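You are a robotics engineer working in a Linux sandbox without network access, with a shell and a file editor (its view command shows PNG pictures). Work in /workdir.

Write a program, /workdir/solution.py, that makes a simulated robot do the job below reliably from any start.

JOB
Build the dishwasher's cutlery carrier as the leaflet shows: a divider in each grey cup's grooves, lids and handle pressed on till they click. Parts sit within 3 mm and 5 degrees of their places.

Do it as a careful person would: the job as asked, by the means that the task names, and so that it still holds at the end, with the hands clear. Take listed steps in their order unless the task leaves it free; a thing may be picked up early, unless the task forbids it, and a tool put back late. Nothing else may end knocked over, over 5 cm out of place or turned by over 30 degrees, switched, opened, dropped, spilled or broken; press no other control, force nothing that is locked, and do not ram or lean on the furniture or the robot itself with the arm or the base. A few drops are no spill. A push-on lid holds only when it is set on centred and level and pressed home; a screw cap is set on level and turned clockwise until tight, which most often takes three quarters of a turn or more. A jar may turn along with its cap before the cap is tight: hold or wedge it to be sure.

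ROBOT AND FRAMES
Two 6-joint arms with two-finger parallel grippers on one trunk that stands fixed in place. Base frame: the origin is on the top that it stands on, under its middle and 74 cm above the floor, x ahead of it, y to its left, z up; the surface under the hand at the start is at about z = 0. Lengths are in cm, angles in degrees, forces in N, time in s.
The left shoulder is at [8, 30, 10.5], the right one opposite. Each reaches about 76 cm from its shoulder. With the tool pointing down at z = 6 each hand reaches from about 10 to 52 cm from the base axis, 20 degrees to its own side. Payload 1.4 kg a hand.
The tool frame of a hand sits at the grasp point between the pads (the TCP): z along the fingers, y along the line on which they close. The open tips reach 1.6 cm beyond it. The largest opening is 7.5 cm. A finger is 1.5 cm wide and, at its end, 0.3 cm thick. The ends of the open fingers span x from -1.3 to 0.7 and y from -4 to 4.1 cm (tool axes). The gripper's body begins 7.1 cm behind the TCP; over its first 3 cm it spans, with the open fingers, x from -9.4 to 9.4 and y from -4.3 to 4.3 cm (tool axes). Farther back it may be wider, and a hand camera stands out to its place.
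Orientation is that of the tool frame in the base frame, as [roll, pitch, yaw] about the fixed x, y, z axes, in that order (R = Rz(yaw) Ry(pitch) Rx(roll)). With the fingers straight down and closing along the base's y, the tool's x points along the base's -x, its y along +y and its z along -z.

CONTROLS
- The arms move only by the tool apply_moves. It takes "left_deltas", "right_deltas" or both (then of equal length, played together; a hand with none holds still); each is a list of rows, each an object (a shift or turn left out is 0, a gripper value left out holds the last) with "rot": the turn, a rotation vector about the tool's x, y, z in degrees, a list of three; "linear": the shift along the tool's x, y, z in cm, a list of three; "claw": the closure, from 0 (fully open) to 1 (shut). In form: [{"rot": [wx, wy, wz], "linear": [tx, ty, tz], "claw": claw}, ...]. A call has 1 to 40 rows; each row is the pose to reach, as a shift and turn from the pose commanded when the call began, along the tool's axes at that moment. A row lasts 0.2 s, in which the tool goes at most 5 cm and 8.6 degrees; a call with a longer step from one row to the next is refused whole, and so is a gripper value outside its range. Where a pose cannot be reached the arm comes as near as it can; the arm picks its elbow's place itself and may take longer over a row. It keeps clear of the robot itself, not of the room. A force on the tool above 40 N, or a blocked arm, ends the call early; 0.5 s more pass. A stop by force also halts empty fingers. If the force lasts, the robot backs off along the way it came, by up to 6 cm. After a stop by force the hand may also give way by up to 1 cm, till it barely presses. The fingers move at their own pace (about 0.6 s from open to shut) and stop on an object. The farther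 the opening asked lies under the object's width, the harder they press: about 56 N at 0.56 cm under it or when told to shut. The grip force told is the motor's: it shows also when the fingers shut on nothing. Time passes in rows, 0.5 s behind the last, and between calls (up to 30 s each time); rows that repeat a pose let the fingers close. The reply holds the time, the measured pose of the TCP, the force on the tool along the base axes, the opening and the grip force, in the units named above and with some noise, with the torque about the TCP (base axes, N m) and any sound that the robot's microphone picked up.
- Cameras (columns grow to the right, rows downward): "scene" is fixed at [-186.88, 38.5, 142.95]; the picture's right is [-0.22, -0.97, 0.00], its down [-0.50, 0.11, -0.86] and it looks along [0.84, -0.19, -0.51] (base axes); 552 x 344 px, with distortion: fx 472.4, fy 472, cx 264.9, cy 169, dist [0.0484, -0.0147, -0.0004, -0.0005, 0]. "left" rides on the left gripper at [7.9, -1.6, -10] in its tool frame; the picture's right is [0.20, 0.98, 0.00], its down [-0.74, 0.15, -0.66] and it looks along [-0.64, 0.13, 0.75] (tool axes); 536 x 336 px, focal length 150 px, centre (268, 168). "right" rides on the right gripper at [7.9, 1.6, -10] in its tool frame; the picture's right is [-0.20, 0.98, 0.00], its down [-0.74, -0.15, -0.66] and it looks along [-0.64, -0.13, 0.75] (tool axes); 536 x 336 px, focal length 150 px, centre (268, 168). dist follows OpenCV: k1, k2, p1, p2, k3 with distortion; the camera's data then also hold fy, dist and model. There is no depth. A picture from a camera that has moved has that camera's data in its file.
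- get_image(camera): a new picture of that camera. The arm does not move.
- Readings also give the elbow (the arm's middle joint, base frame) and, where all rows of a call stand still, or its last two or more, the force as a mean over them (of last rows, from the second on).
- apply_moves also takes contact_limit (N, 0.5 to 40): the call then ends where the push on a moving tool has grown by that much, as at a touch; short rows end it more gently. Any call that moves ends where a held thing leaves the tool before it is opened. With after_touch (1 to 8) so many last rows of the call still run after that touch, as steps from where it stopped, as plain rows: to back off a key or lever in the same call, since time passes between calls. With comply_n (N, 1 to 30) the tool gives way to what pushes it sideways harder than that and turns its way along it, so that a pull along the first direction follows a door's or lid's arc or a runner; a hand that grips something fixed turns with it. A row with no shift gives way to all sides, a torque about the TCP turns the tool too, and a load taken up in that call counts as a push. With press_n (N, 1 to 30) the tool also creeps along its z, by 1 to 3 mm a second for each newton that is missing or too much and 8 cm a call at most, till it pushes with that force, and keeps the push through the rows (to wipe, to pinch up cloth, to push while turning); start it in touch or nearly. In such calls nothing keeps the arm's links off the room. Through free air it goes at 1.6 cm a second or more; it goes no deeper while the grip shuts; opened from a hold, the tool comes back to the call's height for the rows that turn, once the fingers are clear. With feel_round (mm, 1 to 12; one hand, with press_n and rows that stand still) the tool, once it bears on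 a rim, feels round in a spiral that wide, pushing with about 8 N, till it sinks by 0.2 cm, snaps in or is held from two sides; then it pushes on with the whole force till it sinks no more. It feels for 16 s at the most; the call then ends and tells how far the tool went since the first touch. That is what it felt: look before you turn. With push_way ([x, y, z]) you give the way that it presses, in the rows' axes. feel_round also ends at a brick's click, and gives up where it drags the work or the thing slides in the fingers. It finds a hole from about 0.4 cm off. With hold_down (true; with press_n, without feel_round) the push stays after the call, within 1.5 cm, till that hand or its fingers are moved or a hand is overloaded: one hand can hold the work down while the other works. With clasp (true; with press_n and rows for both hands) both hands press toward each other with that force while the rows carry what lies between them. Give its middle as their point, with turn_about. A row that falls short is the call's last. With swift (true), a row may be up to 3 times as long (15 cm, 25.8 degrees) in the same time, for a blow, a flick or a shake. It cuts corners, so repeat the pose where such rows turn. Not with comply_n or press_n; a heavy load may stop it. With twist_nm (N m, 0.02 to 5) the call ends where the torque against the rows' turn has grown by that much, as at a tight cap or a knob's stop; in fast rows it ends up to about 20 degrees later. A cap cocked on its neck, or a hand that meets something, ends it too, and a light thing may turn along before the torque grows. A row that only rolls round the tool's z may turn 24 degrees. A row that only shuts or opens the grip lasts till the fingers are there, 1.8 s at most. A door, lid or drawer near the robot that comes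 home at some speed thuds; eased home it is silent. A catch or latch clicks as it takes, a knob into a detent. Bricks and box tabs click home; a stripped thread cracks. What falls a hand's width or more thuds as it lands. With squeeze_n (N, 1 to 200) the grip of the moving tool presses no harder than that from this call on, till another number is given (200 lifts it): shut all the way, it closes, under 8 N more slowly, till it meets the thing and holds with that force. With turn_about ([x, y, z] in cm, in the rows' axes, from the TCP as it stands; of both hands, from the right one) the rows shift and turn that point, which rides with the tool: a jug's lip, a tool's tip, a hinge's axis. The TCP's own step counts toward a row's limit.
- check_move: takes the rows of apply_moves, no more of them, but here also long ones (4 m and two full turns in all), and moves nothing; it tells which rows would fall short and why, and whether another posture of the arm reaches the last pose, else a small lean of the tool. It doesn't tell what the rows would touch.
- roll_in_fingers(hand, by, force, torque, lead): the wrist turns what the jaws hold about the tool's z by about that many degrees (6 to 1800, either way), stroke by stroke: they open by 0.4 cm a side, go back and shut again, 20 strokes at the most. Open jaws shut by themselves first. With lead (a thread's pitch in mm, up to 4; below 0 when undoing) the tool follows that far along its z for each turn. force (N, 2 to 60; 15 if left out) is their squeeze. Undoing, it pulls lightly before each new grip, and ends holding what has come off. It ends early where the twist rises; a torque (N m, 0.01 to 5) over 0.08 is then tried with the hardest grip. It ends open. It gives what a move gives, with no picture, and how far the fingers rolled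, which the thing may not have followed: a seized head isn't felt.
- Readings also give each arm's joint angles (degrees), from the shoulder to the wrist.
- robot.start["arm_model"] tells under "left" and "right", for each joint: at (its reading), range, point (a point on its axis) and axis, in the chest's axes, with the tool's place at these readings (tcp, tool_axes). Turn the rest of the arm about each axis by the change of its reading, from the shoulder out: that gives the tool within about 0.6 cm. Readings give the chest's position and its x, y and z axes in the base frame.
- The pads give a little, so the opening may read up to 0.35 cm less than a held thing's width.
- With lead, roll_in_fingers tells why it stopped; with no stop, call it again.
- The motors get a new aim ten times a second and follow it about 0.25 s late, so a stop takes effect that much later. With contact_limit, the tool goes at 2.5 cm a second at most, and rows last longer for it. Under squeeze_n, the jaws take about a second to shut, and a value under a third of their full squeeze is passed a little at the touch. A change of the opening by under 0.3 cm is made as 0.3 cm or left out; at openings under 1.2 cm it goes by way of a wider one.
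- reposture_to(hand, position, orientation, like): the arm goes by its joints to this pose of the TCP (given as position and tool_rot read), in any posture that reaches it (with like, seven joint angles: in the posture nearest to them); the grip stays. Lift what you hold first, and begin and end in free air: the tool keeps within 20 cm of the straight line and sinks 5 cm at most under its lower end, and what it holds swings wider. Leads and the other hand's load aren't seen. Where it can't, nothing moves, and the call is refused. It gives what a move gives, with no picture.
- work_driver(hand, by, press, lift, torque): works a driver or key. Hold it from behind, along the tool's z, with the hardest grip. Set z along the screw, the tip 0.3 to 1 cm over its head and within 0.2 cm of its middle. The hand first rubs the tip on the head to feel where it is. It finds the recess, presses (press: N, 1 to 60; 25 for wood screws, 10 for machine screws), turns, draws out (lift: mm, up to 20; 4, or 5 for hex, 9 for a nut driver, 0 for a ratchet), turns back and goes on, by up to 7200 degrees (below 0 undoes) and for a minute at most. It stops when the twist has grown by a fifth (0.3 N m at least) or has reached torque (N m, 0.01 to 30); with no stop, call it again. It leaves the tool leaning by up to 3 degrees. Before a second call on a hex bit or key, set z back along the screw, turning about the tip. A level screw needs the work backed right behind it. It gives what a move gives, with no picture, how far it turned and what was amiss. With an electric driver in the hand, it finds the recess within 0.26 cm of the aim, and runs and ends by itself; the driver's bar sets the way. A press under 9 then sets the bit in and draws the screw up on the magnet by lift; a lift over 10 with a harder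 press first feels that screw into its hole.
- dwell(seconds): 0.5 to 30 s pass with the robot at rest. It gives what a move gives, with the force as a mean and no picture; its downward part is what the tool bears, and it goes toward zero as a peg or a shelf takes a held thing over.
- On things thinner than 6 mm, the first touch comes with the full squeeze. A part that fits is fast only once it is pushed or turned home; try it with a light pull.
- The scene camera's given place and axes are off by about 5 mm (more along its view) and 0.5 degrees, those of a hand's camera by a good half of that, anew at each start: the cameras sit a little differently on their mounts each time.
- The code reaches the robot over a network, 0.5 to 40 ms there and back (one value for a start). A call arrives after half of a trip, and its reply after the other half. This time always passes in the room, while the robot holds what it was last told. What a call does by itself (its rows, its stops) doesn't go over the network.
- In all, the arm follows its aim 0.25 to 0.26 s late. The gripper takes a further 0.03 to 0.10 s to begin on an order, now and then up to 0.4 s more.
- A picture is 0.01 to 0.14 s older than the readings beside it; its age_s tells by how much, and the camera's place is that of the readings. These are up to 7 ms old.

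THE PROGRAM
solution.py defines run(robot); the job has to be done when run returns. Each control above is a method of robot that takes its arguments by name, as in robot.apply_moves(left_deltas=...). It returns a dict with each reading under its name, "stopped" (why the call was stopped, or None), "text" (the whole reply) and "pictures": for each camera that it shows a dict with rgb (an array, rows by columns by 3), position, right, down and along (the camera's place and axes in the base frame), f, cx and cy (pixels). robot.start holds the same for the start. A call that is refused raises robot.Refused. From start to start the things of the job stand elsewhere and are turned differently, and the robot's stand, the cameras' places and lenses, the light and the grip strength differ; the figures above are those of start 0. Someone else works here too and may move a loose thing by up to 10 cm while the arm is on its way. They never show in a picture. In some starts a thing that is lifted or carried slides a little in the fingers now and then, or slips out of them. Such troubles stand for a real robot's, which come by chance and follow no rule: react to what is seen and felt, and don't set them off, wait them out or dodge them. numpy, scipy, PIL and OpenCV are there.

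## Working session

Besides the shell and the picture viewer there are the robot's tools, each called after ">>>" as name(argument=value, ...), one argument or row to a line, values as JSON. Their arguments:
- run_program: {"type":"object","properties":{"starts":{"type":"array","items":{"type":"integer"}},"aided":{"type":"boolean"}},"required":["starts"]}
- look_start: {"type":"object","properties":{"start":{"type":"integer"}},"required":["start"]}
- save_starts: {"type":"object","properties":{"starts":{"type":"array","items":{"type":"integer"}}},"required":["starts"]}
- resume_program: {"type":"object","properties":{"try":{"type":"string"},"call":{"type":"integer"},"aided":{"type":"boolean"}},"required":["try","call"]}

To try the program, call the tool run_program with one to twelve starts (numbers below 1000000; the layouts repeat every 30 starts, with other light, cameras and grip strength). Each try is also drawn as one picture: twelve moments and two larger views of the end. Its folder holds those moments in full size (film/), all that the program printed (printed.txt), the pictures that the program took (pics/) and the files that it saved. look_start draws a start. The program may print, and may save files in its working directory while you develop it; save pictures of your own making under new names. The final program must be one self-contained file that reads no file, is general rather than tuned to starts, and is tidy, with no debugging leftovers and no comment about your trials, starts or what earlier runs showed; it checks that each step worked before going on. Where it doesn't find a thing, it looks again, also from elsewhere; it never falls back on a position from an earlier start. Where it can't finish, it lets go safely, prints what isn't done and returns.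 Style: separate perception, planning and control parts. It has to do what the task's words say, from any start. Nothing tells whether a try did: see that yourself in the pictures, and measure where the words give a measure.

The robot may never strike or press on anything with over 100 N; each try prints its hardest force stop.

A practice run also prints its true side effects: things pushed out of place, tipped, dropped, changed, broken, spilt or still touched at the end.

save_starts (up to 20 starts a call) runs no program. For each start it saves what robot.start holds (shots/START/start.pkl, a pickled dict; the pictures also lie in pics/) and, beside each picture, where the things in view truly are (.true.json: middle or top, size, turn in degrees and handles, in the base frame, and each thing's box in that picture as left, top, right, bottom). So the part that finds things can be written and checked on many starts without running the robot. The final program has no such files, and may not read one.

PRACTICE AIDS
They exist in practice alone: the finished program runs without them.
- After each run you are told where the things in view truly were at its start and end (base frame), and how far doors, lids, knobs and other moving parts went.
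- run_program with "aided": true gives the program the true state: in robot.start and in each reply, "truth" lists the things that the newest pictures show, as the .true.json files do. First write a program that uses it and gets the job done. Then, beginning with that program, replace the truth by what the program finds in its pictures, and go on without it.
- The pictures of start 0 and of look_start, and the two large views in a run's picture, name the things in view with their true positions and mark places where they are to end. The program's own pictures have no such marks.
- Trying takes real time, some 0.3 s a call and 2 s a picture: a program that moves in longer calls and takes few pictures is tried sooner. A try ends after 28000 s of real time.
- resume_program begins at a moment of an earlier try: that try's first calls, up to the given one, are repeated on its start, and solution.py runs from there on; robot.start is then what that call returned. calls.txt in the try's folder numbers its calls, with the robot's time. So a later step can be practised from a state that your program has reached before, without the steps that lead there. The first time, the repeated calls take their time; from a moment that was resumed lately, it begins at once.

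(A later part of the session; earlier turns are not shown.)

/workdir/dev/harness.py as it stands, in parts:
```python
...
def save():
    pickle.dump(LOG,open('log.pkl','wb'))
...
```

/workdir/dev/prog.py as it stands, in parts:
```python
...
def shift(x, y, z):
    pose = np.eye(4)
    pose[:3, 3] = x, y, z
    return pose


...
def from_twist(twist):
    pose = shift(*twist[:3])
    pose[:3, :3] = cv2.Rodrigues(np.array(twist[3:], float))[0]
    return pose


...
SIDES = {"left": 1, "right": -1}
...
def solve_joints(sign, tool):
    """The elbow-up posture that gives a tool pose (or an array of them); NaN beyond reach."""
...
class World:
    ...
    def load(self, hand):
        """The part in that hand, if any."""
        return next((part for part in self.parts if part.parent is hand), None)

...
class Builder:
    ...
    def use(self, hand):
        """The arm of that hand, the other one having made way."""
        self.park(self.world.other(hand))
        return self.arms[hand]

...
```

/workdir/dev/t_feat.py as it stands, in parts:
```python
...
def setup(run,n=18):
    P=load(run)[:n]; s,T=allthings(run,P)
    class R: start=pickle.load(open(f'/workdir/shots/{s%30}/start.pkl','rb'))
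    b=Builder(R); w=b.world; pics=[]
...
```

```bash
cd /workdir; ls dev runs runs/012_start32; grep -v "^   #" runs/012_start32/trace.txt | cut -c1-200 | tail -40 | head -60
```

```text
dev:
V5.pkl
V5b.pkl
__pycache__
build.py
cal0.py
cal1.py
cal2.py
cal_16.pkl
cal_20.pkl
col.pkl
expl.py
f1.pkl
f2.pkl
fing.py
geo0.py
geo1.py
geo2.py
geo3.py
harness.py
kin.py
kin0.py
lay0.png
lay1.png
lay2.png
layouts.py
m.png
m1.png
models.py
mont.py
o1.txt
o2.txt
ortho.py
prog.py
showlog.py
src_v1
src_v2
stiff.py
stiff2.py
t_arm.py
t_col.py
t_cover.py
t_feat.py
t_feat2.py
t_find.py
t_plan.py
t_track.py
top.py
util.py
view.py
vis.py
zoom.py

runs:
002_start1
004_start0
005_start0
006_start14
006_start16
006_start20
006_start4
007_start0
007_start14
007_start18
007_start4
008_start0
008_start14
008_start18
008_start4
009_start0
009_start14
009_start18
009_start4
010_start11
010_start2
010_start23
010_start5
011_start1
011_start12
011_start17
011_start2
011_start22
011_start27
011_start3
011_start9
012_start31
012_start32
012_start33
012_start40

runs/012_start32:
calls.txt
film
film.png
log.pkl
pics
printed.txt
solution.py
trace.txt
[130.0 #65] width 0.23
  pic26 #67 t=131.6 l jump 0.13 0.33  grey_cup1:0.81/284/0.75 e=[-1.21  0.16  0.01] -0.1 tilt 0.7/0 others 0.87 0.00 0.00 0.00 0.00
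  pic27 #69 t=136.5 l jump 0.23 0.25  grey_cup1:0.80/272/0.63 e=[-1.18  0.21 -0.01] 0.2 tilt 9.6/10 frame0:0.67/147/0.21 e=[-1.14  0.2   0.02] 0.5 tilt 0.0/0 others 0.79 0.83 0.86 0.00
  pic28 #72 t=139.2 l jump 0.09 0.05  grey_cup1:0.79/253/0.59 e=[-1.14  0.22 -0.03] 0.5 tilt 9.7/10 frame0:0.66/153/0.21 e=[-1.14  0.2   0.02] 0.5 tilt 0.0/0 others 0.78 0.82 0.86 0.00
  pic29 #77 t=146.4 l jump 0.16 0.32  grey_cup1:0.75/231/0.58 e=[-1.1   0.17 -0.01] 0.4 tilt 0.0/0 frame0:0.70/115/0.23 e=[-1.13  0.21  0.02] 0.5 tilt 0.0/0 others 0.78 0.86 0.00 0.00
[146.4 #77] level 1.70 1.72 [ 0.05  0.06  1.71 -0.03 -0.07 -0.07]
  pic30 #79 t=148.3 l jump 0.08 0.07  grey_cup1:0.78/176/0.49 e=[-1.27  0.21 -0.  ] 0.4 tilt 0.2/0 frame0:0.65/141/0.21 e=[-1.29  0.24  0.01] 0.4 tilt 0.0/0 others 0.82 0.69 0.00 0.00
[148.3 #79] level -0.20 0.05 [ 0.04  0.04  0.04  0.   -0.15  0.02]
  pic31 #82 t=151.5 l jump 0.04 0.28  grey_cup1:0.77/210/0.69 e=[-1.21  0.2   0.  ] 0.6 tilt 0.1/0 others 0.72 0.78 0.78 0.75 0.76
[151.5 #82] grey cup left cost 3.99 [-1  1]
[151.5 #82] SETBACK no free way for the left arm
[151.5 #82] grey cup left cost 3.99 [-1  1]
[151.5 #82] SETBACK no free way for the left arm
[151.5 #82] grey cup left cost 3.99 [-1  1]
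[151.5 #82] SETBACK no free way for the left arm
[151.5 #82] grey cup left cost 3.99 [-1  1]
  pic32 #84 t=162.8 l jump 0.19 0.32  grey_cup2:0.79/238/0.95 e=[-1.22  0.22  0.  ] -0.2 tilt 0.0/0 others 0.54 0.77 0.79 0.36 0.60
  pic33 #86 t=164.4 l jump 0.09 0.28  grey_cup2:0.78/261/0.95 e=[-1.23  0.21  0.  ] -0.2 tilt 0.0/0 others 0.47 0.78 0.73 0.38 0.57
[167.4 #88] width 0.23
  pic34 #90 t=169.2 l jump 0.05 0.04  grey_cup2:0.81/284/0.77 e=[-1.21  0.22 -0.  ] 0.4 tilt 0.2/0 others 0.59 0.75 0.35!handle0/122/0.6 0.49 0.59
[169.2 #90] SETBACK no free way for the left arm
[169.2 #90] grey cup left cost 1.29 [-1  1]
[169.2 #90] SETBACK no free way for the left arm
[169.2 #90] grey cup left cost 1.29 [-1  1]
[169.2 #90] SETBACK no free way for the left arm
[169.2 #90] grey cup left cost 1.29 [-1  1]
[169.2 #90] SETBACK no free way for the left arm
[169.2 #90] grey cup left cost 1.29 [-1  1]
[169.2 #90] SETBACK no free way for the left arm
[169.2 #90] grey cup left cost 1.29 [-1  1]
[169.2 #90] SETBACK no free way for the left arm
[169.2 #90] grey cup left cost 1.29 [-1  1]
[169.2 #90] SETBACK no free way for the left arm
[169.2 #90] grey cup left cost 1.29 [-1  1]
[169.2 #90] SETBACK no free way for the left arm
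[169.2 #90] grey cup left cost 1.29 [-1  1]
[169.2 #90] SETBACK no free way for the left arm
[169.2 #90] grey cup left cost 1.29 [-1  1]
[169.2 #90] SETBACK no free way for the left arm
[169.2 #90] grey cup left cost 0.38 [40. 14.]
```

```bash
cd /workdir; cat dev/view.py dev/util.py dev/t_plan.py; cat dev/layouts.py | head -30
```

```text
"""view.py RUN 'indices' [cols] [scale] [crop x0,y0,x1,y1] ; overlay of the tracked models"""
from harness import *
def load(run):
    import glob
    return [e for e in pickle.load(open(glob.glob(f'/workdir/runs/{run}/log.pkl')[0],'rb')) if e['kind']=='pic']
def world_of(e,which='after'):
    d=dict(e.get(which) or e['before'])
    if d['cov'] is None: d['cov']=np.eye(len(d['state']))
    return restore(d)
if __name__=='__main__':
    P=load(sys.argv[1]); idx=eval(sys.argv[2]); cols=int(sys.argv[3]) if len(sys.argv)>3 else 2; S=int(sys.argv[4]) if len(sys.argv)>4 else 2
    crop=eval(sys.argv[5]) if len(sys.argv)>5 else None; mode=sys.argv[6] if len(sys.argv)>6 else 'o'
    ims=[];labs=[]
    for i in idx:
        e=P[i]; w=world_of(e); h=w.hands[e['h']]; pic=mkpic(h,e['pic'])
        for m in mode:
            im=overlay(w,h,pic,S) if m=='o' else cv2.resize(np.ascontiguousarray((255*(pic.rgb[...,::-1]/255.)**.8).astype(np.uint8)),None,fx=S,fy=S,interpolation=cv2.INTER_CUBIC)
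            if crop: im=im[crop[1]*S:crop[3]*S,crop[0]*S:crop[2]*S]
            ims.append(im); labs.append(f"{i} t={e['t']}")
    mont(ims,'/workdir/dev/m.png',cols,1,rot=False,labels=labs)
import os; os.environ['OMP_NUM_THREADS']='1'; os.environ['OPENBLAS_NUM_THREADS']='1'
import sys,pickle,time,numpy as np,cv2
sys.path.insert(0,'/workdir/dev')
from prog import *
from mont import mont
np.set_printoptions(precision=2,suppress=True,linewidth=200)
KIND={'cutlery cup':GREY_CUP,'small-parts cup':GREEN_CUP,'slotted lid':BLUE_LID,'mesh lid':GREEN_LID,'divider':DIVIDER,'carrier frame':FRAME,'carrier handle':HANDLE,'divider stand':DIVIDER_STAND,'handle stand':HANDLE_STAND}
def tpose(t): return shift(*t['centre'][:2],t['foot_top_z'][0])@turn('z',t['yaw'])
def overlay(w,hand,pic,S=3,fits=None,parts=None):
    im=cv2.resize(np.ascontiguousarray((255*(pic.rgb[...,::-1]/255.)**.8).astype(np.uint8)),None,fx=S,fy=S,interpolation=cv2.INTER_CUBIC)
    sc=w.screens(hand)
    for p,T in sc.items():
        if parts and p not in parts: continue
        e=Edges.in_view(pic,p.kind.fine,T,[(k.kind.plain,v) for k,v in sc.items() if k is not p],2000)
        for u,v in (pic.project(carry(T,e.points))+.5)*S-.5: cv2.circle(im,(int(u*8),int(v*8)),6,(0,255,255) if p.parent is hand else (0,0,255),-1,cv2.LINE_AA,3)
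    c,_=cv2.findContours(cv2.resize(pic.blind,None,fx=S,fy=S),cv2.RETR_LIST,cv2.CHAIN_APPROX_SIMPLE); cv2.drawContours(im,c,-1,(0,255,0),1)
    return im
def mkpic(hand,shot):
    return Picture(shot,hand)
from t_feat import *
def seeded(s):
    class R: start=pickle.load(open(f'/workdir/shots/{s}/start.pkl','rb'))
    b=Builder(R); T=things(s); place_truth(b.world,T)
    for t in T:
        if 'leaflet' in t['name']: b.world.missing()[0].lay(on_table(*t['centre'][:2],t['yaw']%180)@shift(0,9.6,0)@turn('x',30))
    for h in b.arms: h.assume(parked_joints(h.sign))
    return b
if __name__=='__main__':
 for s in eval(sys.argv[1]):
    b=seeded(s); txt=['']; t0=time.time()
    def pitch(g): return np.degrees(np.arccos(-g.pose[2,2]))*np.sign(-g.pose[2,0]*-1)
    def carry_out(m):
        if m.place.entry:
            seat=m.place.entry.seat; txt[0]+=' %s'%f'{m.hand.side[0]}{pitch(m.grip):+.0f}/{m.cost:.1f}'.ljust(9); m.part.put(seat.holder,seat.local,seat.play); seat.part=m.part
        else: txt[0]+=f' ({m.hand.side[0]}>{m.place.pose[0,3]:.0f},{m.place.pose[1,3]:.0f})'; m.part.lay(m.place.pose)
    def haul(m):
        p=m.place.pose@inverse(m.part.pose())@b.frame.pose(); o=b.frame.pose(); txt[0]+=f' [{m.hand.side[0]}{m.cost:.0f} {o[0,3]:.0f},{o[1,3]:.0f},{heading(o)%180:.0f}>{p[0,3]:.0f},{p[1,3]:.0f},{heading(p)%180:.0f}]'; b.frame.lay(p)
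    def seek(root): root.lay(on_table(30,25,0)); txt[0]+=' ?'
    b.carry_out,b.haul,b.seek=carry_out,haul,seek
    for n in range(25):
        try:
            if not b.advance(): break
        except Setback as e:
            seat=b.next_seat(); p=[p for p in b.world.stock if p.kind is seat.kind and all(p is not o.part for o in b.seats)][0]
            p.put(seat.holder,seat.local,seat.play); seat.part=p; txt[0]+=' --------'
    print('%2d'%s,txt[0],'%.0fs'%(time.time()-t0),flush=True)
import json, pickle, numpy as np, cv2, glob, sys
def things(s):
    out=[]
    for c in ('scene','left','right'):
        for t in json.load(open(f'/workdir/shots/{s}/pics/000_{c}.true.json'))['things']:
            if not any(o['name']==t['name'] and np.allclose(o['centre'],t['centre'],atol=.2) for o in out): out.append(t)
    return out
if __name__=='__main__':
  for g in range(3):
    tiles=[]
    for s in range(g*10,g*10+10):
        try: T=things(s)
        except Exception as e: print(e); continue
        d=pickle.load(open(f'/workdir/shots/{s}/start.pkl','rb'))
        S=5.5
        im=np.full((int(66*S),int(120*S),3),255,np.uint8)
        P=lambda x,y:(int((60-y)*S),int((60-x)*S))
        for x in range(0,61,10): cv2.line(im,P(x,60),P(x,-60),(230,230,230))
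        for y in range(-60,61,10): cv2.line(im,P(-6,y),P(60,y),(230,230,230))
        for t in T:
            a=np.radians(t['yaw']);R=np.array([[np.cos(a),-np.sin(a)],[np.sin(a),np.cos(a)]])
            pts=[np.array(t['centre'][:2])+R@(np.array(t['size'][:2])/2*k) for k in ([1,1],[1,-1],[-1,-1],[-1,1])]
            col={'cutlery cup':(120,120,120),'small-parts cup':(100,160,0),'mesh lid':(100,200,0),'slotted lid':(255,0,0),'carrier frame':(0,0,0),'divider':(0,0,255),'carrier handle':(200,0,200),'divider stand':(0,140,200)}.get(t['name'],(0,220,220))
            cv2.polylines(im,[np.array([P(*p) for p in pts])],True,col,2)
            cv2.line(im,P(*t['centre'][:2]),P(*(np.array(t['centre'][:2])+R@[2.5,0])),col,1)
        for h in ('left','right'): cv2.circle(im,P(*d[h+'_position'][:2]),4,(0,0,255),-1)
        for y in (30,-30,0): cv2.circle(im,P(6 if y else 0,y),20,(0,0,0),1)
        cv2.putText(im,str(s),(10,30),0,1,(0,0,0),2)
        cv2.rectangle(im,(0,0),(im.shape[1]-1,im.shape[0]-1),(0,0,0))
        tiles.append(im)
```

```bash
cd /workdir; grep -n "green cup" runs/012_start33/trace.txt | head -5; n=$(grep -n "green cup" runs/012_start33/trace.txt | head -1 | cut -d: -f1); sed -n "$n,+42p" runs/012_start33/trace.txt | cut -c1-260
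```

```text
124:[221.3 #118] green cup left cost 5.88 [16. 10.]
143:[247.2 #135] green cup right cost 2.45 [-1  1]
248:[350.4 #221] SETBACK the green cup does not go in
250:[356.2 #222] green cup right cost 1.89 [-1  1]
346:[441.0 #300] SETBACK the green cup does not go in
[221.3 #118] green cup left cost 5.88 [16. 10.]
   #119 t=224.1 l rows=11 {} [38.49 17.02 13.17] F [-0.9  0.1  0.9] w 2.64 
  pic45 #120 t=224.1 l jump 0.07 0.19  green_cup0:0.61/300/0.97 e=[ 0.34  0.04 -0.05] 0.1 tilt 0.1/0 others 0.75 0.91 0.58 0.00 0.00
   #121 t=225.8 l rows=5 {} [39.   17.04 11.6 ] F [0.  0.4 0.6] w 2.64 
  pic46 #122 t=225.8 l jump 0.12 0.24  green_cup0:0.56/328/0.97 e=[ 0.34  0.05 -0.06] 0.2 tilt 0.1/0 others 0.74 0.91 0.60 0.00 0.00
   #123 t=227.5 l rows=5 {} [39.84 17.27  9.1 ] F [-0.5 -0.5  0.5] w 2.64 
   #124 t=228.5 l rows=2 {} [39.6  17.15  8.95] F [-0.5 -0.6  0.2] w 2.64 
   #125 t=229.4 l rows=2 {} [39.61 17.34  9.04] F [-0.4 -0.6 -0.7] w 2.64 
   #126 t=231.3 l rows=1 {'squeeze_n': 40} [39.58 17.31  9.17] F [ 0.6  0.  -0.7] w 0.24 
[231.3 #126] width 0.24
   #127 t=232.8 l rows=5 {} [39.54 17.35 12.01] F [-2.   0.4 -2. ] w 0.24 
  pic47 #128 t=232.8 l jump 0.09 0.13  green_cup0:0.60/379/0.82 e=[ 0.35  0.13 -0.27] 0.4 tilt 0.6/0 others 0.72 0.93 0.65 0.00 0.00
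   #129 t=237.3 l rows=18 {} [19.05  8.96 12.35] F [ 0.7 -0.3 -0.3] w 0.24 
  pic48 #130 t=237.3 l jump 0.20 0.55  green_cup0:0.55/376/0.82 e=[ 0.2  -0.01 -0.08] 0.1 tilt 0.8/1 others 0.81 0.71 0.65 0.58 0.00
   #131 t=239.5 l rows=7 {} [18.61  8.65  9.32] F [ 1.2 -0.6  3.2] w 0.24 
   #132 t=240.6 l rows=2 {} [18.48  8.63  9.16] F [ 0.6 -0.5  0. ] w 2.64 
   #133 t=242.4 l rows=6 {} [18.59  9.97 12.82] F [ 0.9 -0.8 -0.5] w 2.64 
  pic49 #134 t=242.4 l jump 0.17 0.49  green_cup0:0.56/300/0.97 e=[ 0.15 -0.21  0.01] 0.8 tilt 0.0/0 others 0.65 0.64 0.69 0.67 0.59
   #135 t=247.2 l rows=19 {} [24.75 38.4  25.77] F [-0.1 -1.1 -1.1] w 2.64 
[247.2 #135] green cup right cost 2.45 [-1  1]
   #136 t=251.8 r rows=20 {} [13.41 10.52 14.08] F [0.7 2.1 0.6] w 2.64 
  pic50 #137 t=251.8 r jump 0.22 0.44  green_cup0:0.69/250/0.96 e=[ 0.1  -0.13  0.01] 0.7 tilt 0.0/0 others 0.72 0.96 0.00 0.00 0.00
   #138 t=253.5 r rows=5 {} [13.3  11.32 12.7 ] F [ 0.4  0.4 -0.1] w 2.64 
  pic51 #139 t=253.5 r jump 0.06 0.12  green_cup0:0.69/291/0.95 e=[ 0.09 -0.11  0.01] 0.7 tilt 0.0/0 others 0.65 0.00 0.00 0.00 0.00
   #140 t=255.3 r rows=5 {} [13.19 12.17 10.03] F [ 0.  -1.2 -0.7] w 2.64 
   #141 t=256.6 r rows=1 {'squeeze_n': 40} [13.15 12.21  9.8 ] F [-0.1  1.3  3.4] w 0.24 
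[256.6 #141] width 0.24
   #142 t=258.2 r rows=5 {} [13.25 12.03 12.66] F [-0.3 -1.7 -1.8] w 0.24 
  pic52 #143 t=258.2 r jump 0.09 0.23  green_cup0:0.68/350/0.79 e=[0.29 0.13 0.05] 0.4 tilt 0.2/0 others 0.72 0.00 0.00 0.00 0.00
   #144 t=265.5 r rows=29 {} [ 19.22 -24.47  14.78] F [-0.1  0.5 -2. ] w 0.24 
  pic53 #145 t=265.5 r jump 0.15 0.49  green_cup0:0.65/336/0.79 e=[ 0.4   0.13 -0.06] 0.3 tilt 9.6/9 frame0:0.68/219/0.18 e=[0.32 0.13 0.03] -0.0 tilt 0.1/0 others 0.70 0.70 0.66 0.73
   #146 t=267.5 r rows=5 {} [ 19.33 -23.61  13.48] F [ 0.7  0.2 -0.6] w 0.24 
  pic54 #147 t=267.5 r jump 0.03 0.26  green_cup0:0.66/337/0.79 e=[ 0.33  0.15 -0.09] 0.7 tilt 9.4/9 frame0:0.71/159/0.13 e=[0.32 0.13 0.03] -0.0 tilt 0.1/0 others 0.68 0.73 0.64 0.79
   #148 t=268.8 r rows=2 {} [ 19.37 -23.6   13.51] F [ 0.8 -0.1 -0.5] w 0.24 
   #149 t=273.4 r rows=20 {} [ 19.88 -22.5   11.24] F [-0.2  0.2 -0.1] w 0.24 
  pic55 #150 t=273.4 r jump 0.05 0.09  green_cup0:0.67/360/0.64 e=[ 0.36  0.13 -0.1 ] 0.2 tilt 0.1/0 frame0:0.67/148/0.13 e=[0.31 0.13 0.03] -0.1 tilt 0.1/0 others 0.68 0.72 0.64 0.77
[273.4 #150] level 1.70 1.72 [ 0.02  0.02  1.72  0.07 -0.01  0.23]
   #151 t=275.3 r rows=5 {'contact_limit': 12} [ 19.84 -22.58  10.12] F [-0.7 -2.5  9.2] w 0.24 
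  pic56 #152 t=275.3 r jump 0.07 0.11  green_cup0:0.63/350/0.63 e=[ 0.37  0.03 -0.01] 0.2 tilt 1.0/1 frame0:0.69/160/0.14 e=[0.31 0.03 0.03] -0.1 tilt 0.1/0 others 0.70 0.74 0.69 0.81
[275.3 #152] level -0.20 0.69 [0.1  0.1  0.61 0.84 0.24 0.21]
[275.3 #152] attempt failed
   #153 t=277.8 r rows=8 {} [ 19.02 -24.41  14.63] F [-0.5  1.2 -1.3] w 0.24 
   #155 t=284.0 l rows=26 {} [ 42.87 -24.58  19.88] F [0.6 0.  0.5] w 2.64 
```

```bash
cd /workdir; grep  "level -0.20" runs/012_start33/trace.txt | cut -c1-100 | head -30 | awk 'NR>3 && NR<20'; grep "contact_limit" runs/012_start33/trace.txt | cut -c1-130 | awk 'NR>3 && NR<20'; cd dev; python3 view.py 012_start33 "[56,57,58,60]" 2 2 None r
```

```text
[275.3 #152] level -0.20 0.69 [0.1  0.1  0.61 0.84 0.24 0.21]
[294.3 #167] level -0.20 0.67 [0.09 0.1  0.61 0.64 0.21 0.21]
[307.3 #180] level -0.20 0.74 [0.08 0.1  0.67 0.75 0.19 0.14]
[321.2 #194] level -0.20 0.72 [0.09 0.1  0.65 0.77 0.16 0.12]
[334.4 #207] level -0.20 0.70 [0.16 0.1  0.63 0.78 0.31 0.54]
[347.6 #220] level -0.20 0.61 [0.07 0.1  0.53 0.72 0.41 0.12]
[366.9 #231] level -0.20 0.80 [ 0.09  0.09  0.74  0.73  0.17 -0.  ]
[386.2 #246] level -0.20 0.76 [0.11 0.12 0.69 0.8  0.14 0.07]
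[399.0 #259] level -0.20 0.99 [ 0.1   0.1   0.94  0.58 -0.14  0.12]
[411.7 #272] level -0.20 0.86 [ 0.08 -0.26  0.79 -0.89  0.14  0.08]
[424.7 #285] level -0.20 0.98 [ 0.1   0.08  0.94  0.42 -0.14  0.12]
[438.3 #299] level -0.20 0.71 [ 0.07 -0.19  0.65 -0.5   0.38 -0.06]
[457.6 #310] level -0.20 0.75 [0.08 0.08 0.71 0.41 0.16 0.01]
[477.6 #327] level -0.20 1.56 [-0.04  0.03  1.55 -0.06  0.04 -0.65]
[491.7 #341] level -0.20 1.60 [ 0.01  0.01  1.59  0.07 -0.12 -0.35]
[506.9 #356] level -0.20 1.50 [ 0.03  0.02  1.49  0.02 -0.22  0.08]
   #151 t=275.3 r rows=5 {'contact_limit': 12} [ 19.84 -22.58  10.12] F [-0.7 -2.5  9.2] w 0.24 
   #165 t=294.3 r rows=5 {'contact_limit': 12} [ 19.87 -22.55  10.12] F [-1.4 -3.1  8.3] w 0.24 
   #178 t=307.3 r rows=5 {'contact_limit': 12} [ 19.86 -22.46  10.17] F [-0.5 -1.9  8.4] w 0.24 
   #192 t=321.2 r rows=5 {'contact_limit': 12} [ 19.89 -22.49  10.15] F [-2.5 -1.3  9. ] w 0.24 
   #205 t=334.4 r rows=5 {'contact_limit': 12} [ 19.87 -22.4   10.17] F [-0.8 -2.9  7.4] w 0.24 
   #218 t=347.6 r rows=5 {'contact_limit': 12} [ 19.9  -22.38  10.08] F [-1.1 -3.4  5.3] w 0.24 
   #230 t=366.9 r rows=5 {'contact_limit': 12} [ 19.89 -22.33  10.26] F [-0.9 -2.8  9.6] w 0.24 
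   #244 t=386.2 r rows=5 {'contact_limit': 12} [ 19.88 -22.34  10.21] F [-0.4 -1.4  7.5] w 0.24 
   #257 t=399.0 r rows=5 {'contact_limit': 12} [ 19.89 -22.2   10.48] F [-1.7 -0.4  1.6] w 0.24 stopped in row 5 (right hand): the
   #270 t=411.7 r rows=5 {'contact_limit': 12} [ 19.95 -22.08  10.18] F [-1.1 -1.4  7.9] w 0.24 
   #283 t=424.7 r rows=5 {'contact_limit': 12} [ 19.9  -21.99  10.48] F [ 0.  -1.2  0.7] w 0.24 stopped in row 5 (right hand): the
   #297 t=438.3 r rows=5 {'contact_limit': 12} [ 19.91 -21.98  10.05] F [ 0.  -1.5  7.4] w 0.24 
   #309 t=457.6 r rows=5 {'contact_limit': 12} [ 19.95 -21.9   10.21] F [-1.  -2.2  8.6] w 0.24 
   #325 t=477.6 r rows=5 {'contact_limit': 12} [ 20.04 -21.87  11.1 ] F [ 0.4 -1.9  0.7] w 0.24 right hand out of reach, approache
   #339 t=491.7 r rows=5 {'contact_limit': 12} [ 19.96 -21.93  11.11] F [ 0.5 -2.2  0.4] w 0.24 right hand out of reach, approache
   #354 t=506.9 r rows=5 {'contact_limit': 12} [ 19.91 -21.97  11.  ] F [ 0.  -2.1  0.7] w 0.24 right hand out of reach, approache
```

View /workdir/dev/m.png

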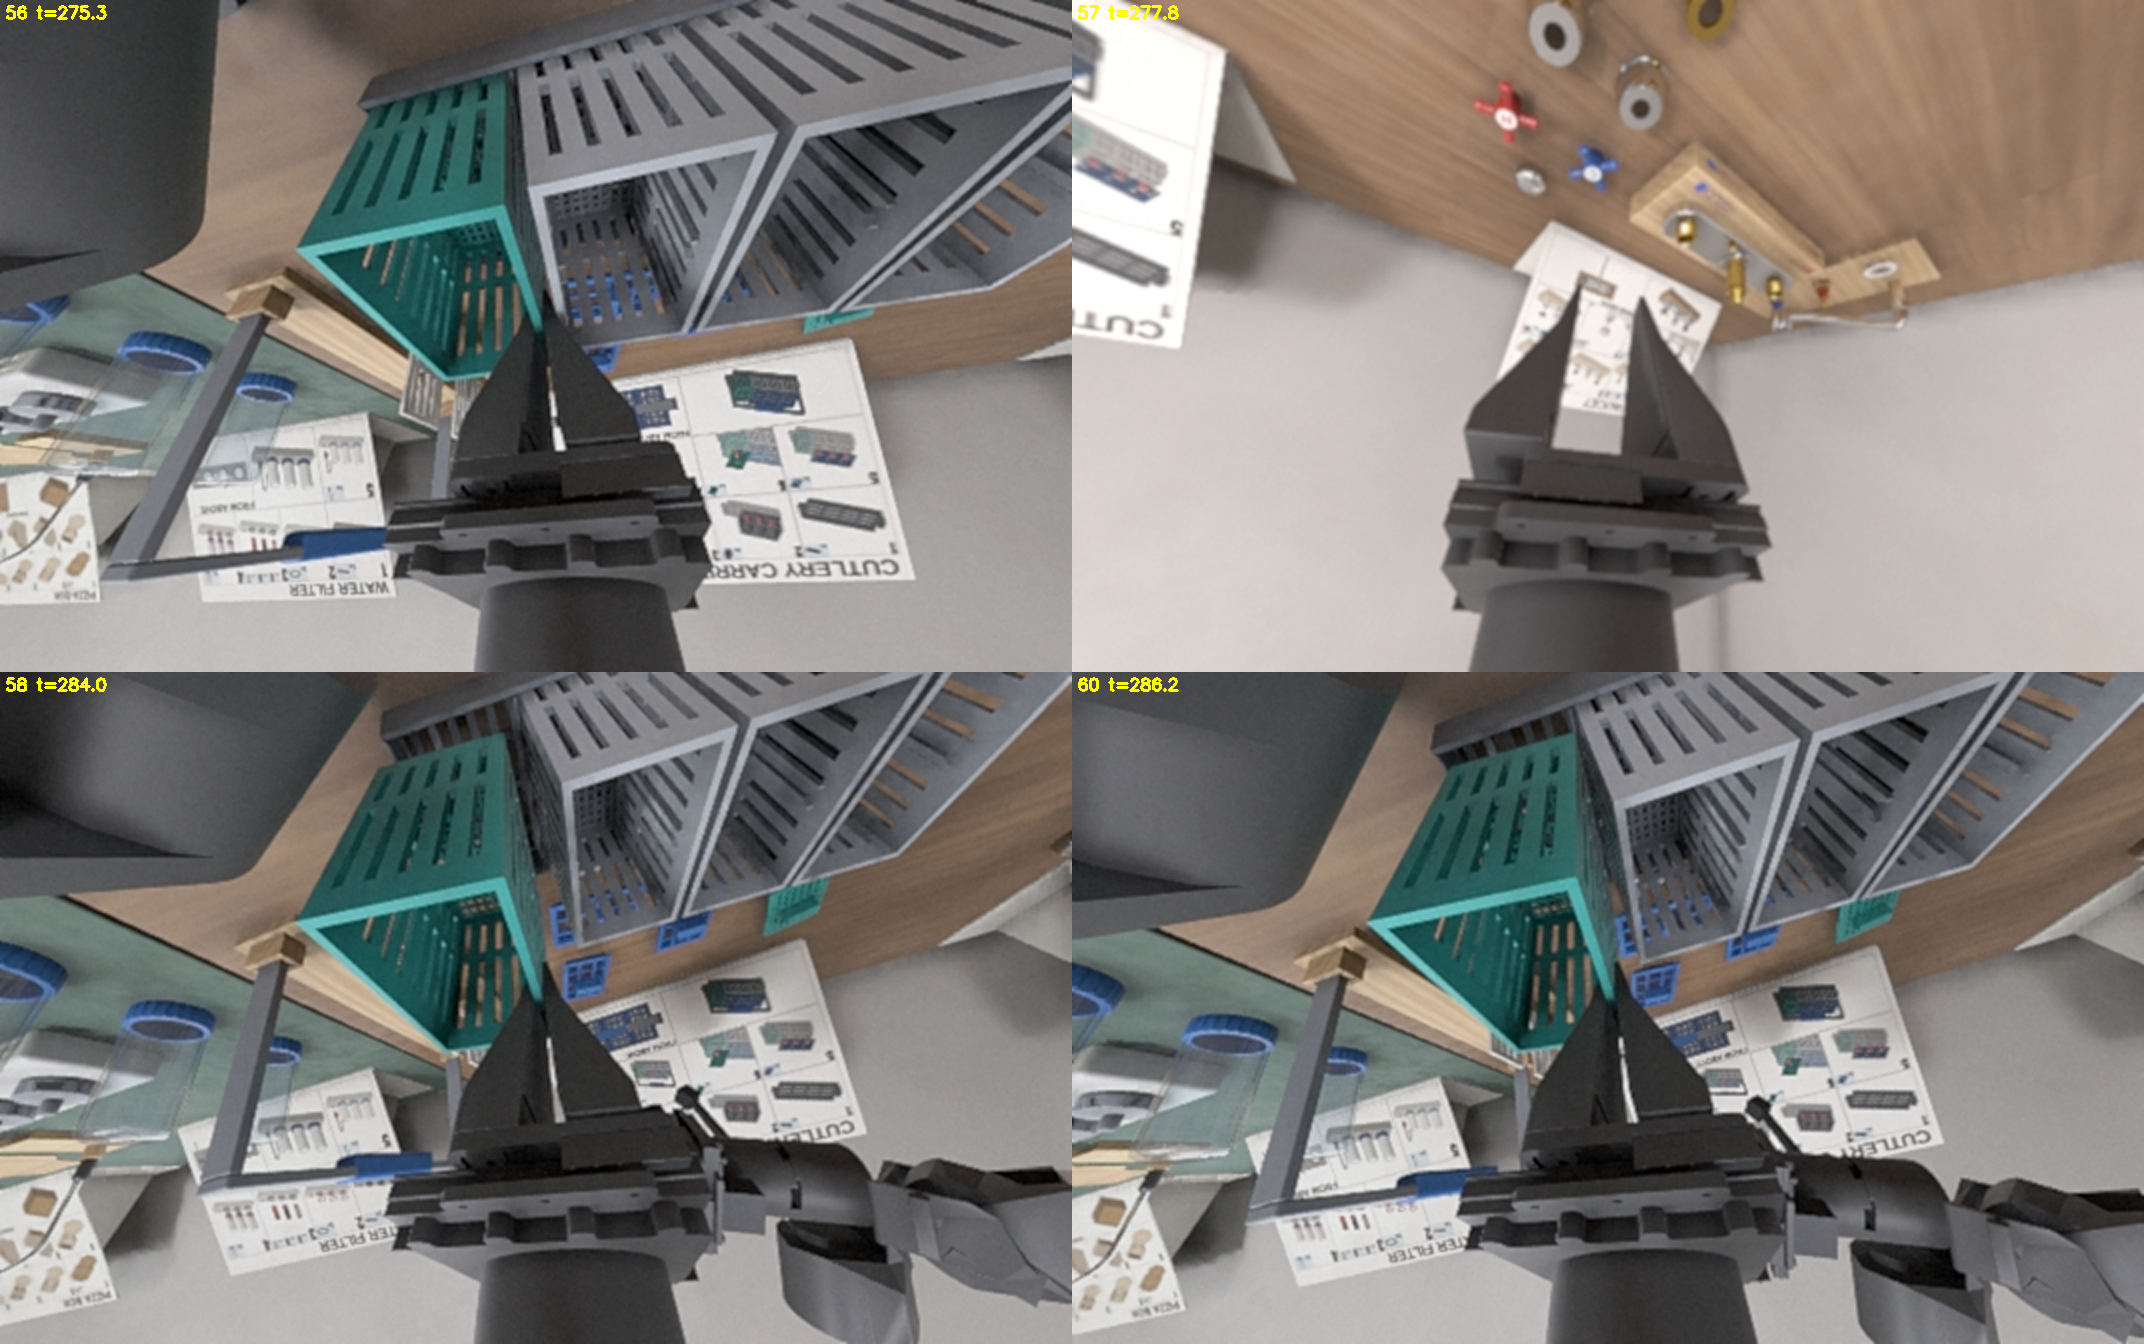

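```bash
cd /workdir; grep -v "^   #" runs/012_start33/trace.txt | grep -v "^  pic" | awk '/divider/{f=1} f' | cut -c1-120 | head -50
```

```text
  find divider_stand0 True 16 pics ['0.39', '0.20'] [ 38.16 -35.16] -0 err [-0.04  0.14] 14s
  find handle_stand0 True 16 pics ['0.53', '0.38', '0.37'] [ 35.42 -44.21] 0 err [ 0.12 -0.01] 10s
  find leaflet0 True 16 pics ['0.47', '0.37', '0.22'] [52.17 -9.83] 93 err - 11s
  find grey_cup0 True 16 pics ['0.37', '0.54', '0.42'] [22.9  9.1] 58 err [ 0.1 -0.1] 8s
  find grey_cup1 True 16 pics ['0.27', '0.42', '0.17'] [ 7.16 14.35] 126 err [0.36 0.06] 8s
  find grey_cup2 True 16 pics ['0.27', '0.13', '0.09'] [54.81 22.24] 50 err [-0.59 -0.66] 8s
[64.6 #36] grey cup right cost 1.59 [-1 -1]
[104.2 #42] width 0.24
[117.5 #52] level 1.70 1.69 [ 0.01  0.06  1.68 -0.06  0.14 -0.16]
[119.5 #54] level -0.20 0.03 [ 0.02  0.01  0.02 -0.13 -0.03 -0.11]
[123.0 #57] grey cup right cost 2.60 [-1  1]
[132.5 #63] width 0.24
[149.4 #73] level 1.70 1.76 [ 0.06  0.05  1.75 -0.1  -0.04  0.01]
[151.3 #75] level -0.20 0.01 [ 0.05  0.04  0.   -0.05  0.08  0.03]
[158.5 #79] grey cup left cost 5.84 [30.  2.]
[169.3 #87] width 0.24
[185.8 #96] grey cup right cost 2.13 [-1  1]
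[194.1 #102] width 0.24
[210.7 #112] level 1.70 1.69 [ 0.04  0.08  1.66  0.26 -0.07  0.1 ]
[212.6 #114] level -0.20 -0.01 [ 0.04  0.07 -0.04  0.22  0.08  0.05]
[221.3 #118] green cup left cost 5.88 [16. 10.]
[231.3 #126] width 0.24
[247.2 #135] green cup right cost 2.45 [-1  1]
[256.6 #141] width 0.24
[273.4 #150] level 1.70 1.72 [ 0.02  0.02  1.72  0.07 -0.01  0.23]
[275.3 #152] level -0.20 0.69 [0.1  0.1  0.61 0.84 0.24 0.21]
[275.3 #152] attempt failed
[292.1 #164] level 1.70 1.62 [-0.03 -0.    1.6   0.11  0.31  0.18]
[294.3 #167] level -0.20 0.67 [0.09 0.1  0.61 0.64 0.21 0.21]
[294.3 #167] attempt failed
[305.1 #177] level 1.70 1.82 [-0.06  0.05  1.81 -0.1   0.15 -0.04]
[307.3 #180] level -0.20 0.74 [0.08 0.1  0.67 0.75 0.19 0.14]
[307.3 #180] attempt failed
[319.0 #191] level 1.70 1.61 [-0.04  0.01  1.6   0.06  0.12  0.37]
[321.2 #194] level -0.20 0.72 [0.09 0.1  0.65 0.77 0.16 0.12]
[321.2 #194] attempt failed
[332.2 #204] level 1.70 1.69 [-0.05  0.07  1.69  0.03  0.06  0.01]
[334.4 #207] level -0.20 0.70 [0.16 0.1  0.63 0.78 0.31 0.54]
[334.4 #207] attempt failed
[345.4 #217] level 1.70 1.73 [-0.06  0.03  1.7  -0.1   0.4   0.14]
[347.6 #220] level -0.20 0.61 [0.07 0.1  0.53 0.72 0.41 0.12]
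[347.6 #220] attempt failed
[350.4 #221] SETBACK the green cup does not go in
[356.2 #222] green cup right cost 1.89 [-1  1]
[364.9 #229] level 1.70 1.73 [ 0.01  0.02  1.73 -0.    0.07 -0.2 ]
[366.9 #231] level -0.20 0.80 [ 0.09  0.09  0.74  0.73  0.17 -0.  ]
[366.9 #231] attempt failed
[384.0 #243] level 1.70 1.80 [-0.05  0.    1.78  0.23  0.05  0.11]
[386.2 #246] level -0.20 0.76 [0.11 0.12 0.69 0.8  0.14 0.07]
[386.2 #246] attempt failed
```

```bash
cd /workdir; n=$(grep -n "^\[.*divider" runs/012_start40/trace.txt | head -1 | cut -d: -f1); tail -n +$n runs/012_start40/trace.txt | grep  "^\[" | cut -c1-120 | head -24; for s in 31; do n=$(grep -n "^\[.*divider" runs/012_start$s/trace.txt | head -1 | cut -d: -f1); tail -n +$n runs/012_start$s/trace.txt | grep  "^\[" | cut -c1-120 | head -20; done
```

```text
[274.1 #151] divider right cost 2.17 [-1  1]
[282.4 #157] width 0.21
[296.6 #166] level 8.85 8.85 [-0.08  0.16  8.84  0.2   0.14  0.12]
[298.5 #168] level 7.80 7.78 [-0.06  0.07  7.77  0.38  0.25 -0.11]
[302.8 #170] level -0.20 -0.09 [-0.02  0.04 -0.09  0.11  0.02 -0.12]
[306.0 #173] divider right cost 2.25 [-1  1]
[315.7 #179] width 0.21
[330.4 #189] level 8.85 8.95 [-0.1  -0.02  8.94 -0.07 -0.17 -0.08]
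[332.4 #191] level 7.80 7.85 [-0.02  0.07  7.85  0.09 -0.04  0.03]
[336.6 #193] level -0.20 -0.10 [ 0.06  0.02 -0.11 -0.04 -0.24  0.15]
[339.8 #196] divider right cost 2.59 [-1  1]
[348.9 #202] width 0.21
[364.1 #213] level 8.85 8.95 [-0.03  0.17  8.94 -0.02  0.21 -0.15]
[366.0 #215] level 7.80 8.60 [-0.06  0.17  8.59 -0.38 -0.27 -0.11]
[366.0 #215] attempt failed
[382.6 #229] level 8.85 9.80 [ 1.3   0.11  9.66 -0.34 -3.27 -0.7 ]
[382.6 #229] attempt failed
[393.6 #240] level 8.85 10.35 [-0.15  0.35 10.24 -0.88 -2.54 -0.72]
[393.6 #240] attempt failed
[405.3 #252] level 8.85 11.24 [ 1.3  -0.43 11.03 -2.16 -4.62 -0.35]
[405.3 #252] attempt failed
[418.4 #265] level 8.85 11.26 [ 0.51 -0.   11.06 -2.64 -4.55  0.57]
[418.4 #265] attempt failed
[431.4 #278] level 8.85 10.72 [ 0.47  0.39 10.39 -0.64 -7.36  0.24]
[283.7 #168] divider right cost 2.62 [-1  1]
[292.6 #174] width 0.23
[305.8 #184] level 8.85 8.91 [-0.09  0.02  8.89 -0.17  0.41 -0.01]
[307.8 #186] level 7.80 7.79 [-0.07  0.03  7.78 -0.14  0.13  0.16]
[311.9 #188] level -0.20 0.06 [ 0.03  0.    0.06 -0.15 -0.06  0.04]
[315.1 #191] divider right cost 2.40 [-1  1]
[323.9 #197] width 0.23
[336.3 #206] level 8.85 8.94 [-0.17  0.01  8.93 -0.03  0.15  0.03]
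[338.3 #208] level 7.80 8.02 [-0.11  0.1   8.02  0.08  0.    0.17]
[342.5 #210] level -0.20 -0.04 [-0.08  0.   -0.05 -0.08  0.27 -0.12]
[345.7 #213] divider right cost 3.18 [-1  1]
[354.5 #219] width 0.23
[368.3 #229] level 8.85 8.88 [-0.01  0.21  8.88  0.09 -0.12  0.31]
[370.2 #231] level 7.80 7.80 [-0.    0.07  7.8   0.09 -0.11  0.07]
[374.4 #233] level -0.20 -0.00 [ 0.04  0.05 -0.01  0.06 -0.11  0.26]
[377.5 #236] slotted lid right cost 2.21 [1 1]
[387.9 #242] width 1.12
[401.6 #251] level -0.00 0.18 [ 0.01  0.05  0.16 -0.13  0.05 -0.  ]
[415.9 #259] slotted lid left cost 2.21 [1 1]
[423.8 #265] width 1.12
```

```bash
cd /workdir; awk '/^\[348.9/{f=1} f' runs/012_start40/trace.txt | head -36 | cut -c1-250;  grep -n "^\[.*divider" runs/012_start33/trace.txt | head -3
```

```text
[348.9 #202] width 0.21
   #203 t=350.6 r rows=6 {} [ 25.85 -53.69  12.54] F [ 0.5 -0.9 -1.1] w 0.21 
  pic81 #204 t=350.6 r jump 0.03 0.09  divider0:0.69/80/0.64 e=[-0.33  0.07 -0.1 ] 0.0 tilt 1.0/1 others 0.63 0.70 0.67 0.72 0.72
   #205 t=355.4 r rows=19 {} [ 22.19 -15.13  20.97] F [ 0.5  0.5 -0.2] w 0.21 
  pic82 #206 t=355.4 r jump 0.05 0.29  divider0:0.69/79/0.64 e=[-0.38  0.05 -0.17] 0.7 tilt 11.7/12 grey_cup0:0.80/323/0.70 e=[-0.42  0.09 -0.01] -0.2 tilt 0.1/0 others 0.00 0.77 0.80 0.69
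   #207 t=356.9 r rows=4 {} [ 22.01 -14.53  19.87] F [ 1.2  0.6 -0.4] w 0.21 
  pic83 #208 t=356.9 r jump 0.02 0.08  divider0:0.67/79/0.64 e=[-0.36  0.04 -0.17] -0.1 tilt 12.2/12 grey_cup0:0.79/325/0.70 e=[-0.42  0.09 -0.01] -0.2 tilt 0.1/0 others 0.00 0.82 0.77 0.72
   #209 t=358.1 r rows=2 {} [ 22.26 -14.62  19.81] F [-1.3  0.5 -0.8] w 0.21 
   #210 t=359.0 r rows=2 {} [ 22.01 -14.52  19.87] F [ 0.  -0.1 -0.2] w 0.21 
   #211 t=359.9 r rows=2 {} [ 22.17 -14.61  19.78] F [ 0.2 -0.1  0.4] w 0.21 
   #212 t=364.1 r rows=18 {} [ 22.05 -13.25  18.39] F [ 0.7 -0.5  0.4] w 0.21 
  pic84 #213 t=364.1 r jump 0.03 0.06  divider0:0.66/75/0.60 e=[-0.38 -0.01 -0.13] 0.6 tilt 0.2/0 grey_cup0:0.78/268/0.73 e=[-0.42  0.09 -0.02] -0.2 tilt 0.0/0 others 0.00 0.77 0.79 0.73
[364.1 #213] level 8.85 8.95 [-0.03  0.17  8.94 -0.02  0.21 -0.15]
   #214 t=366.0 r rows=6 {'contact_limit': 12} [ 22.03 -13.35  18.03] F [-0.2  0.6  7. ] w 0.21 
  pic85 #215 t=366.0 r jump 0.04 0.07  divider0:0.64/71/0.57 e=[-0.41  0.01 -0.18] 0.7 tilt 0.5/1 grey_cup0:0.78/267/0.70 e=[-0.41  0.09 -0.02] -0.2 tilt 0.1/0 others 0.00 0.74 0.82 0.73
[366.0 #215] level 7.80 8.60 [-0.06  0.17  8.59 -0.38 -0.27 -0.11]
[366.0 #215] attempt failed
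   #216 t=368.1 r rows=7 {} [ 22.26 -15.16  21.01] F [ 0.1 -0.2 -0.4] w 0.21 
   #218 t=372.9 l rows=19 {} [ 30.32 -11.87  21.88] F [ 1.9 -1.4  1.1] w 7.49 
  pic87 #219 t=372.9 r jump 0.06 0.15  divider0:0.68/79/0.65 e=[-0.4  -0.05 -0.16] 0.8 tilt 11.7/12 grey_cup0:0.78/320/0.70 e=[-0.41 -0.05 -0.02] -0.3 tilt 0.1/0 others 0.00 0.78 0.80 0.71
  pic88 #220 t=372.9 l jump 0.39 0.51  divider0:0.64/191/1.00 e=[-0.41 -0.25  0.04] 0.7 tilt 11.5/12 grey_cup0:0.51/365/0.36 e=[-0.54  0.37 -0.01] -0.6 tilt 0.0/0 others 0.00 0.66 0.82 0.74
   #221 t=374.9 r rows=5 {} [ 22.05 -13.92  19.82] F [-0.7 -0.1  0.9] w 0.21 
  pic89 #222 t=374.9 r jump 0.03 0.10  divider0:0.67/79/0.64 e=[-0.41 -0.22  0.01] 0.5 tilt 11.9/12 grey_cup0:0.76/333/0.70 e=[-0.42 -0.02 -0.01] -0.0 tilt 0.0/0 others 0.00 0.82 0.76 0.73
  pic90 #223 t=374.9 l jump 0.04 0.08  divider0:0.61/202/0.66 e=[-0.36 -0.23  0.07] 0.5 tilt 11.9/12 grey_cup0:0.70/338/0.36 e=[-0.53  0.32  0.  ] -0.5 tilt 0.1/0 others 0.65 0.00 0.80 0.75
   #224 t=376.3 r rows=2 {} [ 22.06 -13.91  19.83] F [-0.5  0.4  0.4] w 0.21 
   #225 t=377.2 r rows=2 {} [ 22.13 -14.09  19.65] F [ 0.4 -0.3  0.2] w 0.21 
   #226 t=378.2 r rows=2 {} [ 21.99 -13.87  19.62] F [ 1.  -1.5  1. ] w 0.21 
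   #227 t=382.6 r rows=19 {} [ 22.06 -12.79  18.9 ] F [ 0.3 -2.   6.1] w 0.21 
  pic91 #228 t=382.6 r jump 0.10 0.41  divider0:0.66/77/0.63 e=[-0.57 -0.13  0.07] 0.2 tilt 1.4/2 grey_cup0:0.67/269/0.72 e=[-0.55 -0.27 -0.2 ] -0.3 tilt 0.1/4 others 0.00 0.71 0.74 0.74
  pic92 #229 t=382.6 l jump 0.02 0.01  divider0:0.65/267/0.66 e=[-0.51  0.47  0.11] -0.1 tilt 3.4/2 grey_cup0:0.32/304/0.34 BAD e=[-0.54 -0.27 -0.19] -0.4 tilt 0.1/4 others 0.28 0.00 0.70 0.75
[382.6 #229] level 8.85 9.80 [ 1.3   0.11  9.66 -0.34 -3.27 -0.7 ]
[382.6 #229] attempt failed
   #230 t=385.0 r rows=7 {} [ 22.14 -15.49  20.69] F [0.5 1.1 1.2] w 0.21 
  pic93 #231 t=385.0 r jump 0.03 0.12  divider0:0.70/77/0.60 e=[-0.37 -0.19  0.03] -0.1 tilt 9.7/11 grey_cup0:0.79/315/0.70 e=[-0.39 -0.09  0.01] -0.4 tilt 0.1/0 others 0.00 0.78 0.77 0.70
  pic94 #232 t=385.0 l jump 0.03 0.06  divider0:0.69/141/0.62 e=[-0.35 -0.21  0.36] 0.1 tilt 10.5/11 grey_cup0:0.70/383/0.37 e=[-0.49  0.3   0.02] -0.4 tilt 0.1/0 others 0.67 0.00 0.77 0.75
   #233 t=387.0 r rows=5 {} [ 21.87 -13.9   19.47] F [ 0.9 -0.1  1.3] w 0.21 
535:[625.9 #455] divider right cost 2.06 [-1  1]
564:[657.4 #479] divider right cost 2.32 [-1  1]
603:[704.8 #511] divider right cost 2.98 [-1  1]
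```

```bash
cd /workdir; cat dev/stiff2.py | head -50; python3 - <<'E'
import pickle
L=pickle.load(open('/workdir/runs/012_start40/log.pkl','rb'))
e=[e for e in L if e['kind']=='move'][150]; print(e['rep']['text']); print(e['rep'].keys())
E
```

```text
from harness import *
import glob
rows=[]
for f in glob.glob('/workdir/runs/009_*/log.pkl'):
    L=pickle.load(open(f,'rb')); s=int(f.split('start')[1].split('/')[0]); st=pickle.load(open(f'/workdir/shots/{s}/start.pkl','rb'))
    def T(rep,h):
        t=shift(*rep[h+'_position']); t[:3,:3]=Rotation.from_euler('xyz',rep[h+'_tool_rot'],degrees=True).as_matrix(); return t
    cmd={h:T(st,h) for h in SIDES}
    for e in L:
        if e['kind']!='move': continue
        h='left' if 'left_deltas' in e['kw'] else 'right'; r=e['kw'][h+'_deltas'][-1]; rep=e['rep']
        cmd[h]=cmd[h]@from_twist(np.r_[r['linear'],np.radians(r['rot'])])
        if rep['stopped']: break
        q=solve_joints(SIDES[h],T(rep,h)); dq=solve_joints(SIDES[h],cmd[h])-q
        fr=link_frames(SIDES[h],q); A=joint_axes(SIDES[h],fr); F=np.array(rep[h+'_wrist_force']); M=np.array(rep[h+'_wrist_torque'])
        p=fr[-1][:3,3]/100
        tau=(A[:3].T/100)@F+A[3:].T@(M+np.cross(p,F))
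        rows.append(np.r_[dq,tau,np.linalg.norm(F)])
R=np.array(rows); print(len(R))
for name,m in (('free',R[:,12]<3.5),('load',R[:,12]>6)):
  for j in range(6):
    x,y=np.radians(R[m,j]),-R[m,6+j]; k=np.polyfit(x,y,1); print(name,j,m.sum(),'K %.1f off %.2f res %.3f corr %.2f sd dq %.2f mean %.2f'%(k[0],k[1],np.std(y-np.polyval(k,x)),np.corrcoef(x,y)[0,1],R[m,j].std(),R[m,j].mean()))
t: 412.1
left_position: [30.28, -11.9, 21.78]
left_tool_rot: [-102.4, 12.9, -171.4]
left_wrist_force: [0.0, 0.7, -0.4]
left_wrist_torque: [0.03, -0.01, 0.03]
left_grip_width: 7.49
left_finger_force: 0.0
left_joint angles: [45.0, 6.4, 0.0, 117.5, -19.5, 57.2, 68.9]
left_elbow: [9.49, 26.49, 36.71]
right_position: [22.07, -12.86, 18.35]
right_tool_rot: [-178.6, 29.4, -94.0]
right_wrist_force: [0.1, -2.2, 6.3]
right_wrist_torque: [0.08, 0.0, -0.01]
right_grip_width: 0.21
right_finger_force: 52.1
right_joint angles: [39.9, -20.2, 0.0, 108.9, 69.0, 70.3, -41.8]
right_elbow: [0.49, -34.61, 35.3]
right joints allow a turn about the tool's z of: [180.0, -70.0]
chest position: [-0.0, -0.0, 10.51]
chest axes: [[1.0, 0.0, 0.0001], [0.0, 1.0, 0.0], [-0.0001, 0.0, 1.0]]
dict_keys(['stopped', 'text', 't', 'left_position', 'left_tool_rot', 'left_wrist_force', 'left_wrist_torque', 'left_grip_width', 'left_finger_force', 'left_joint angles', 'left_elbow', 'right_position', 'right_tool_rot', 'right_wrist_force', 'right_wrist_torque', 'right_grip_width', 'right_finger_force', 'right_joint angles', 'right_elbow', "right joints allow a turn about the tool's z of", 'chest position', 'chest axes', 'truth'])
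```

```bash
cd /workdir/dev; cat > fric.py <<'E'
from harness import *
import glob
R=[]
for f in sorted(glob.glob('/workdir/runs/012_*/log.pkl')):
    L=pickle.load(open(f,'rb')); s=int(f.split('start')[1].split('/')[0])
    def T(rep,h):
        t=shift(*rep[h+'_position']); t[:3,:3]=Rotation.from_euler('xyz',rep[h+'_tool_rot'],degrees=True).as_matrix(); return t
    M=[e for e in L if e['kind']=='move']
    st=pickle.load(open(f'/workdir/shots/{s%30}/start.pkl','rb'))
    cmd={h:T(st,h) for h in SIDES}; prev={h:solve_joints(SIDES[h],cmd[h]) for h in SIDES}; seg={h:0 for h in SIDES}
    for e in M:
        h='left' if 'left_deltas' in e['kw'] else 'right'; r=e['kw'][h+'_deltas'][-1]; rep=e['rep']
        a0=solve_joints(SIDES[h],cmd[h])
        cmd[h]=cmd[h]@from_twist(np.r_[r['linear'],np.radians(r['rot'])])
        q=solve_joints(SIDES[h],T(rep,h)); a=solve_joints(SIDES[h],cmd[h])
        if rep['stopped'] or 'out of reach' in rep['text']: cmd[h]=T(rep,h); seg[h]+=1
        elif np.linalg.norm(rep[h+'_wrist_force'])<3.5 and seg[h]==0: R.append(np.r_[s,SIDES[h],len(e['kw'][h+'_deltas']),a-prev[h],a-q,q-prev[h],a-a0])
        prev[h]=q
R=np.array(R); np.save('fric.npy',R); print(len(R))
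import matplotlib; matplotlib.use('Agg'); import matplotlib.pyplot as P
fig,ax=P.subplots(2,3,figsize=(13,8))
for j,a in enumerate(ax.flat):
    m=R[:,1]==-1
    a.scatter(np.clip(R[m,3+j],-2.5,2.5),R[m,9+j],c=R[m,0],s=8,cmap='jet'); a.grid(); a.set_ylim(-1.2,1.2); a.plot([-1,1],[-1,1],'k',lw=.4)
P.tight_layout(); P.savefig('m.png',dpi=80)
E
python3 fric.py
```

```text
582Traceback (most recent call last):
  File "/workdir/dev/fric.py", line 20, in <module>
    import matplotlib; matplotlib.use('Agg'); import matplotlib.pyplot as P
    ^^^^^^^^^^^^^^^^^
ModuleNotFoundError: No module named 'matplotlib'
```

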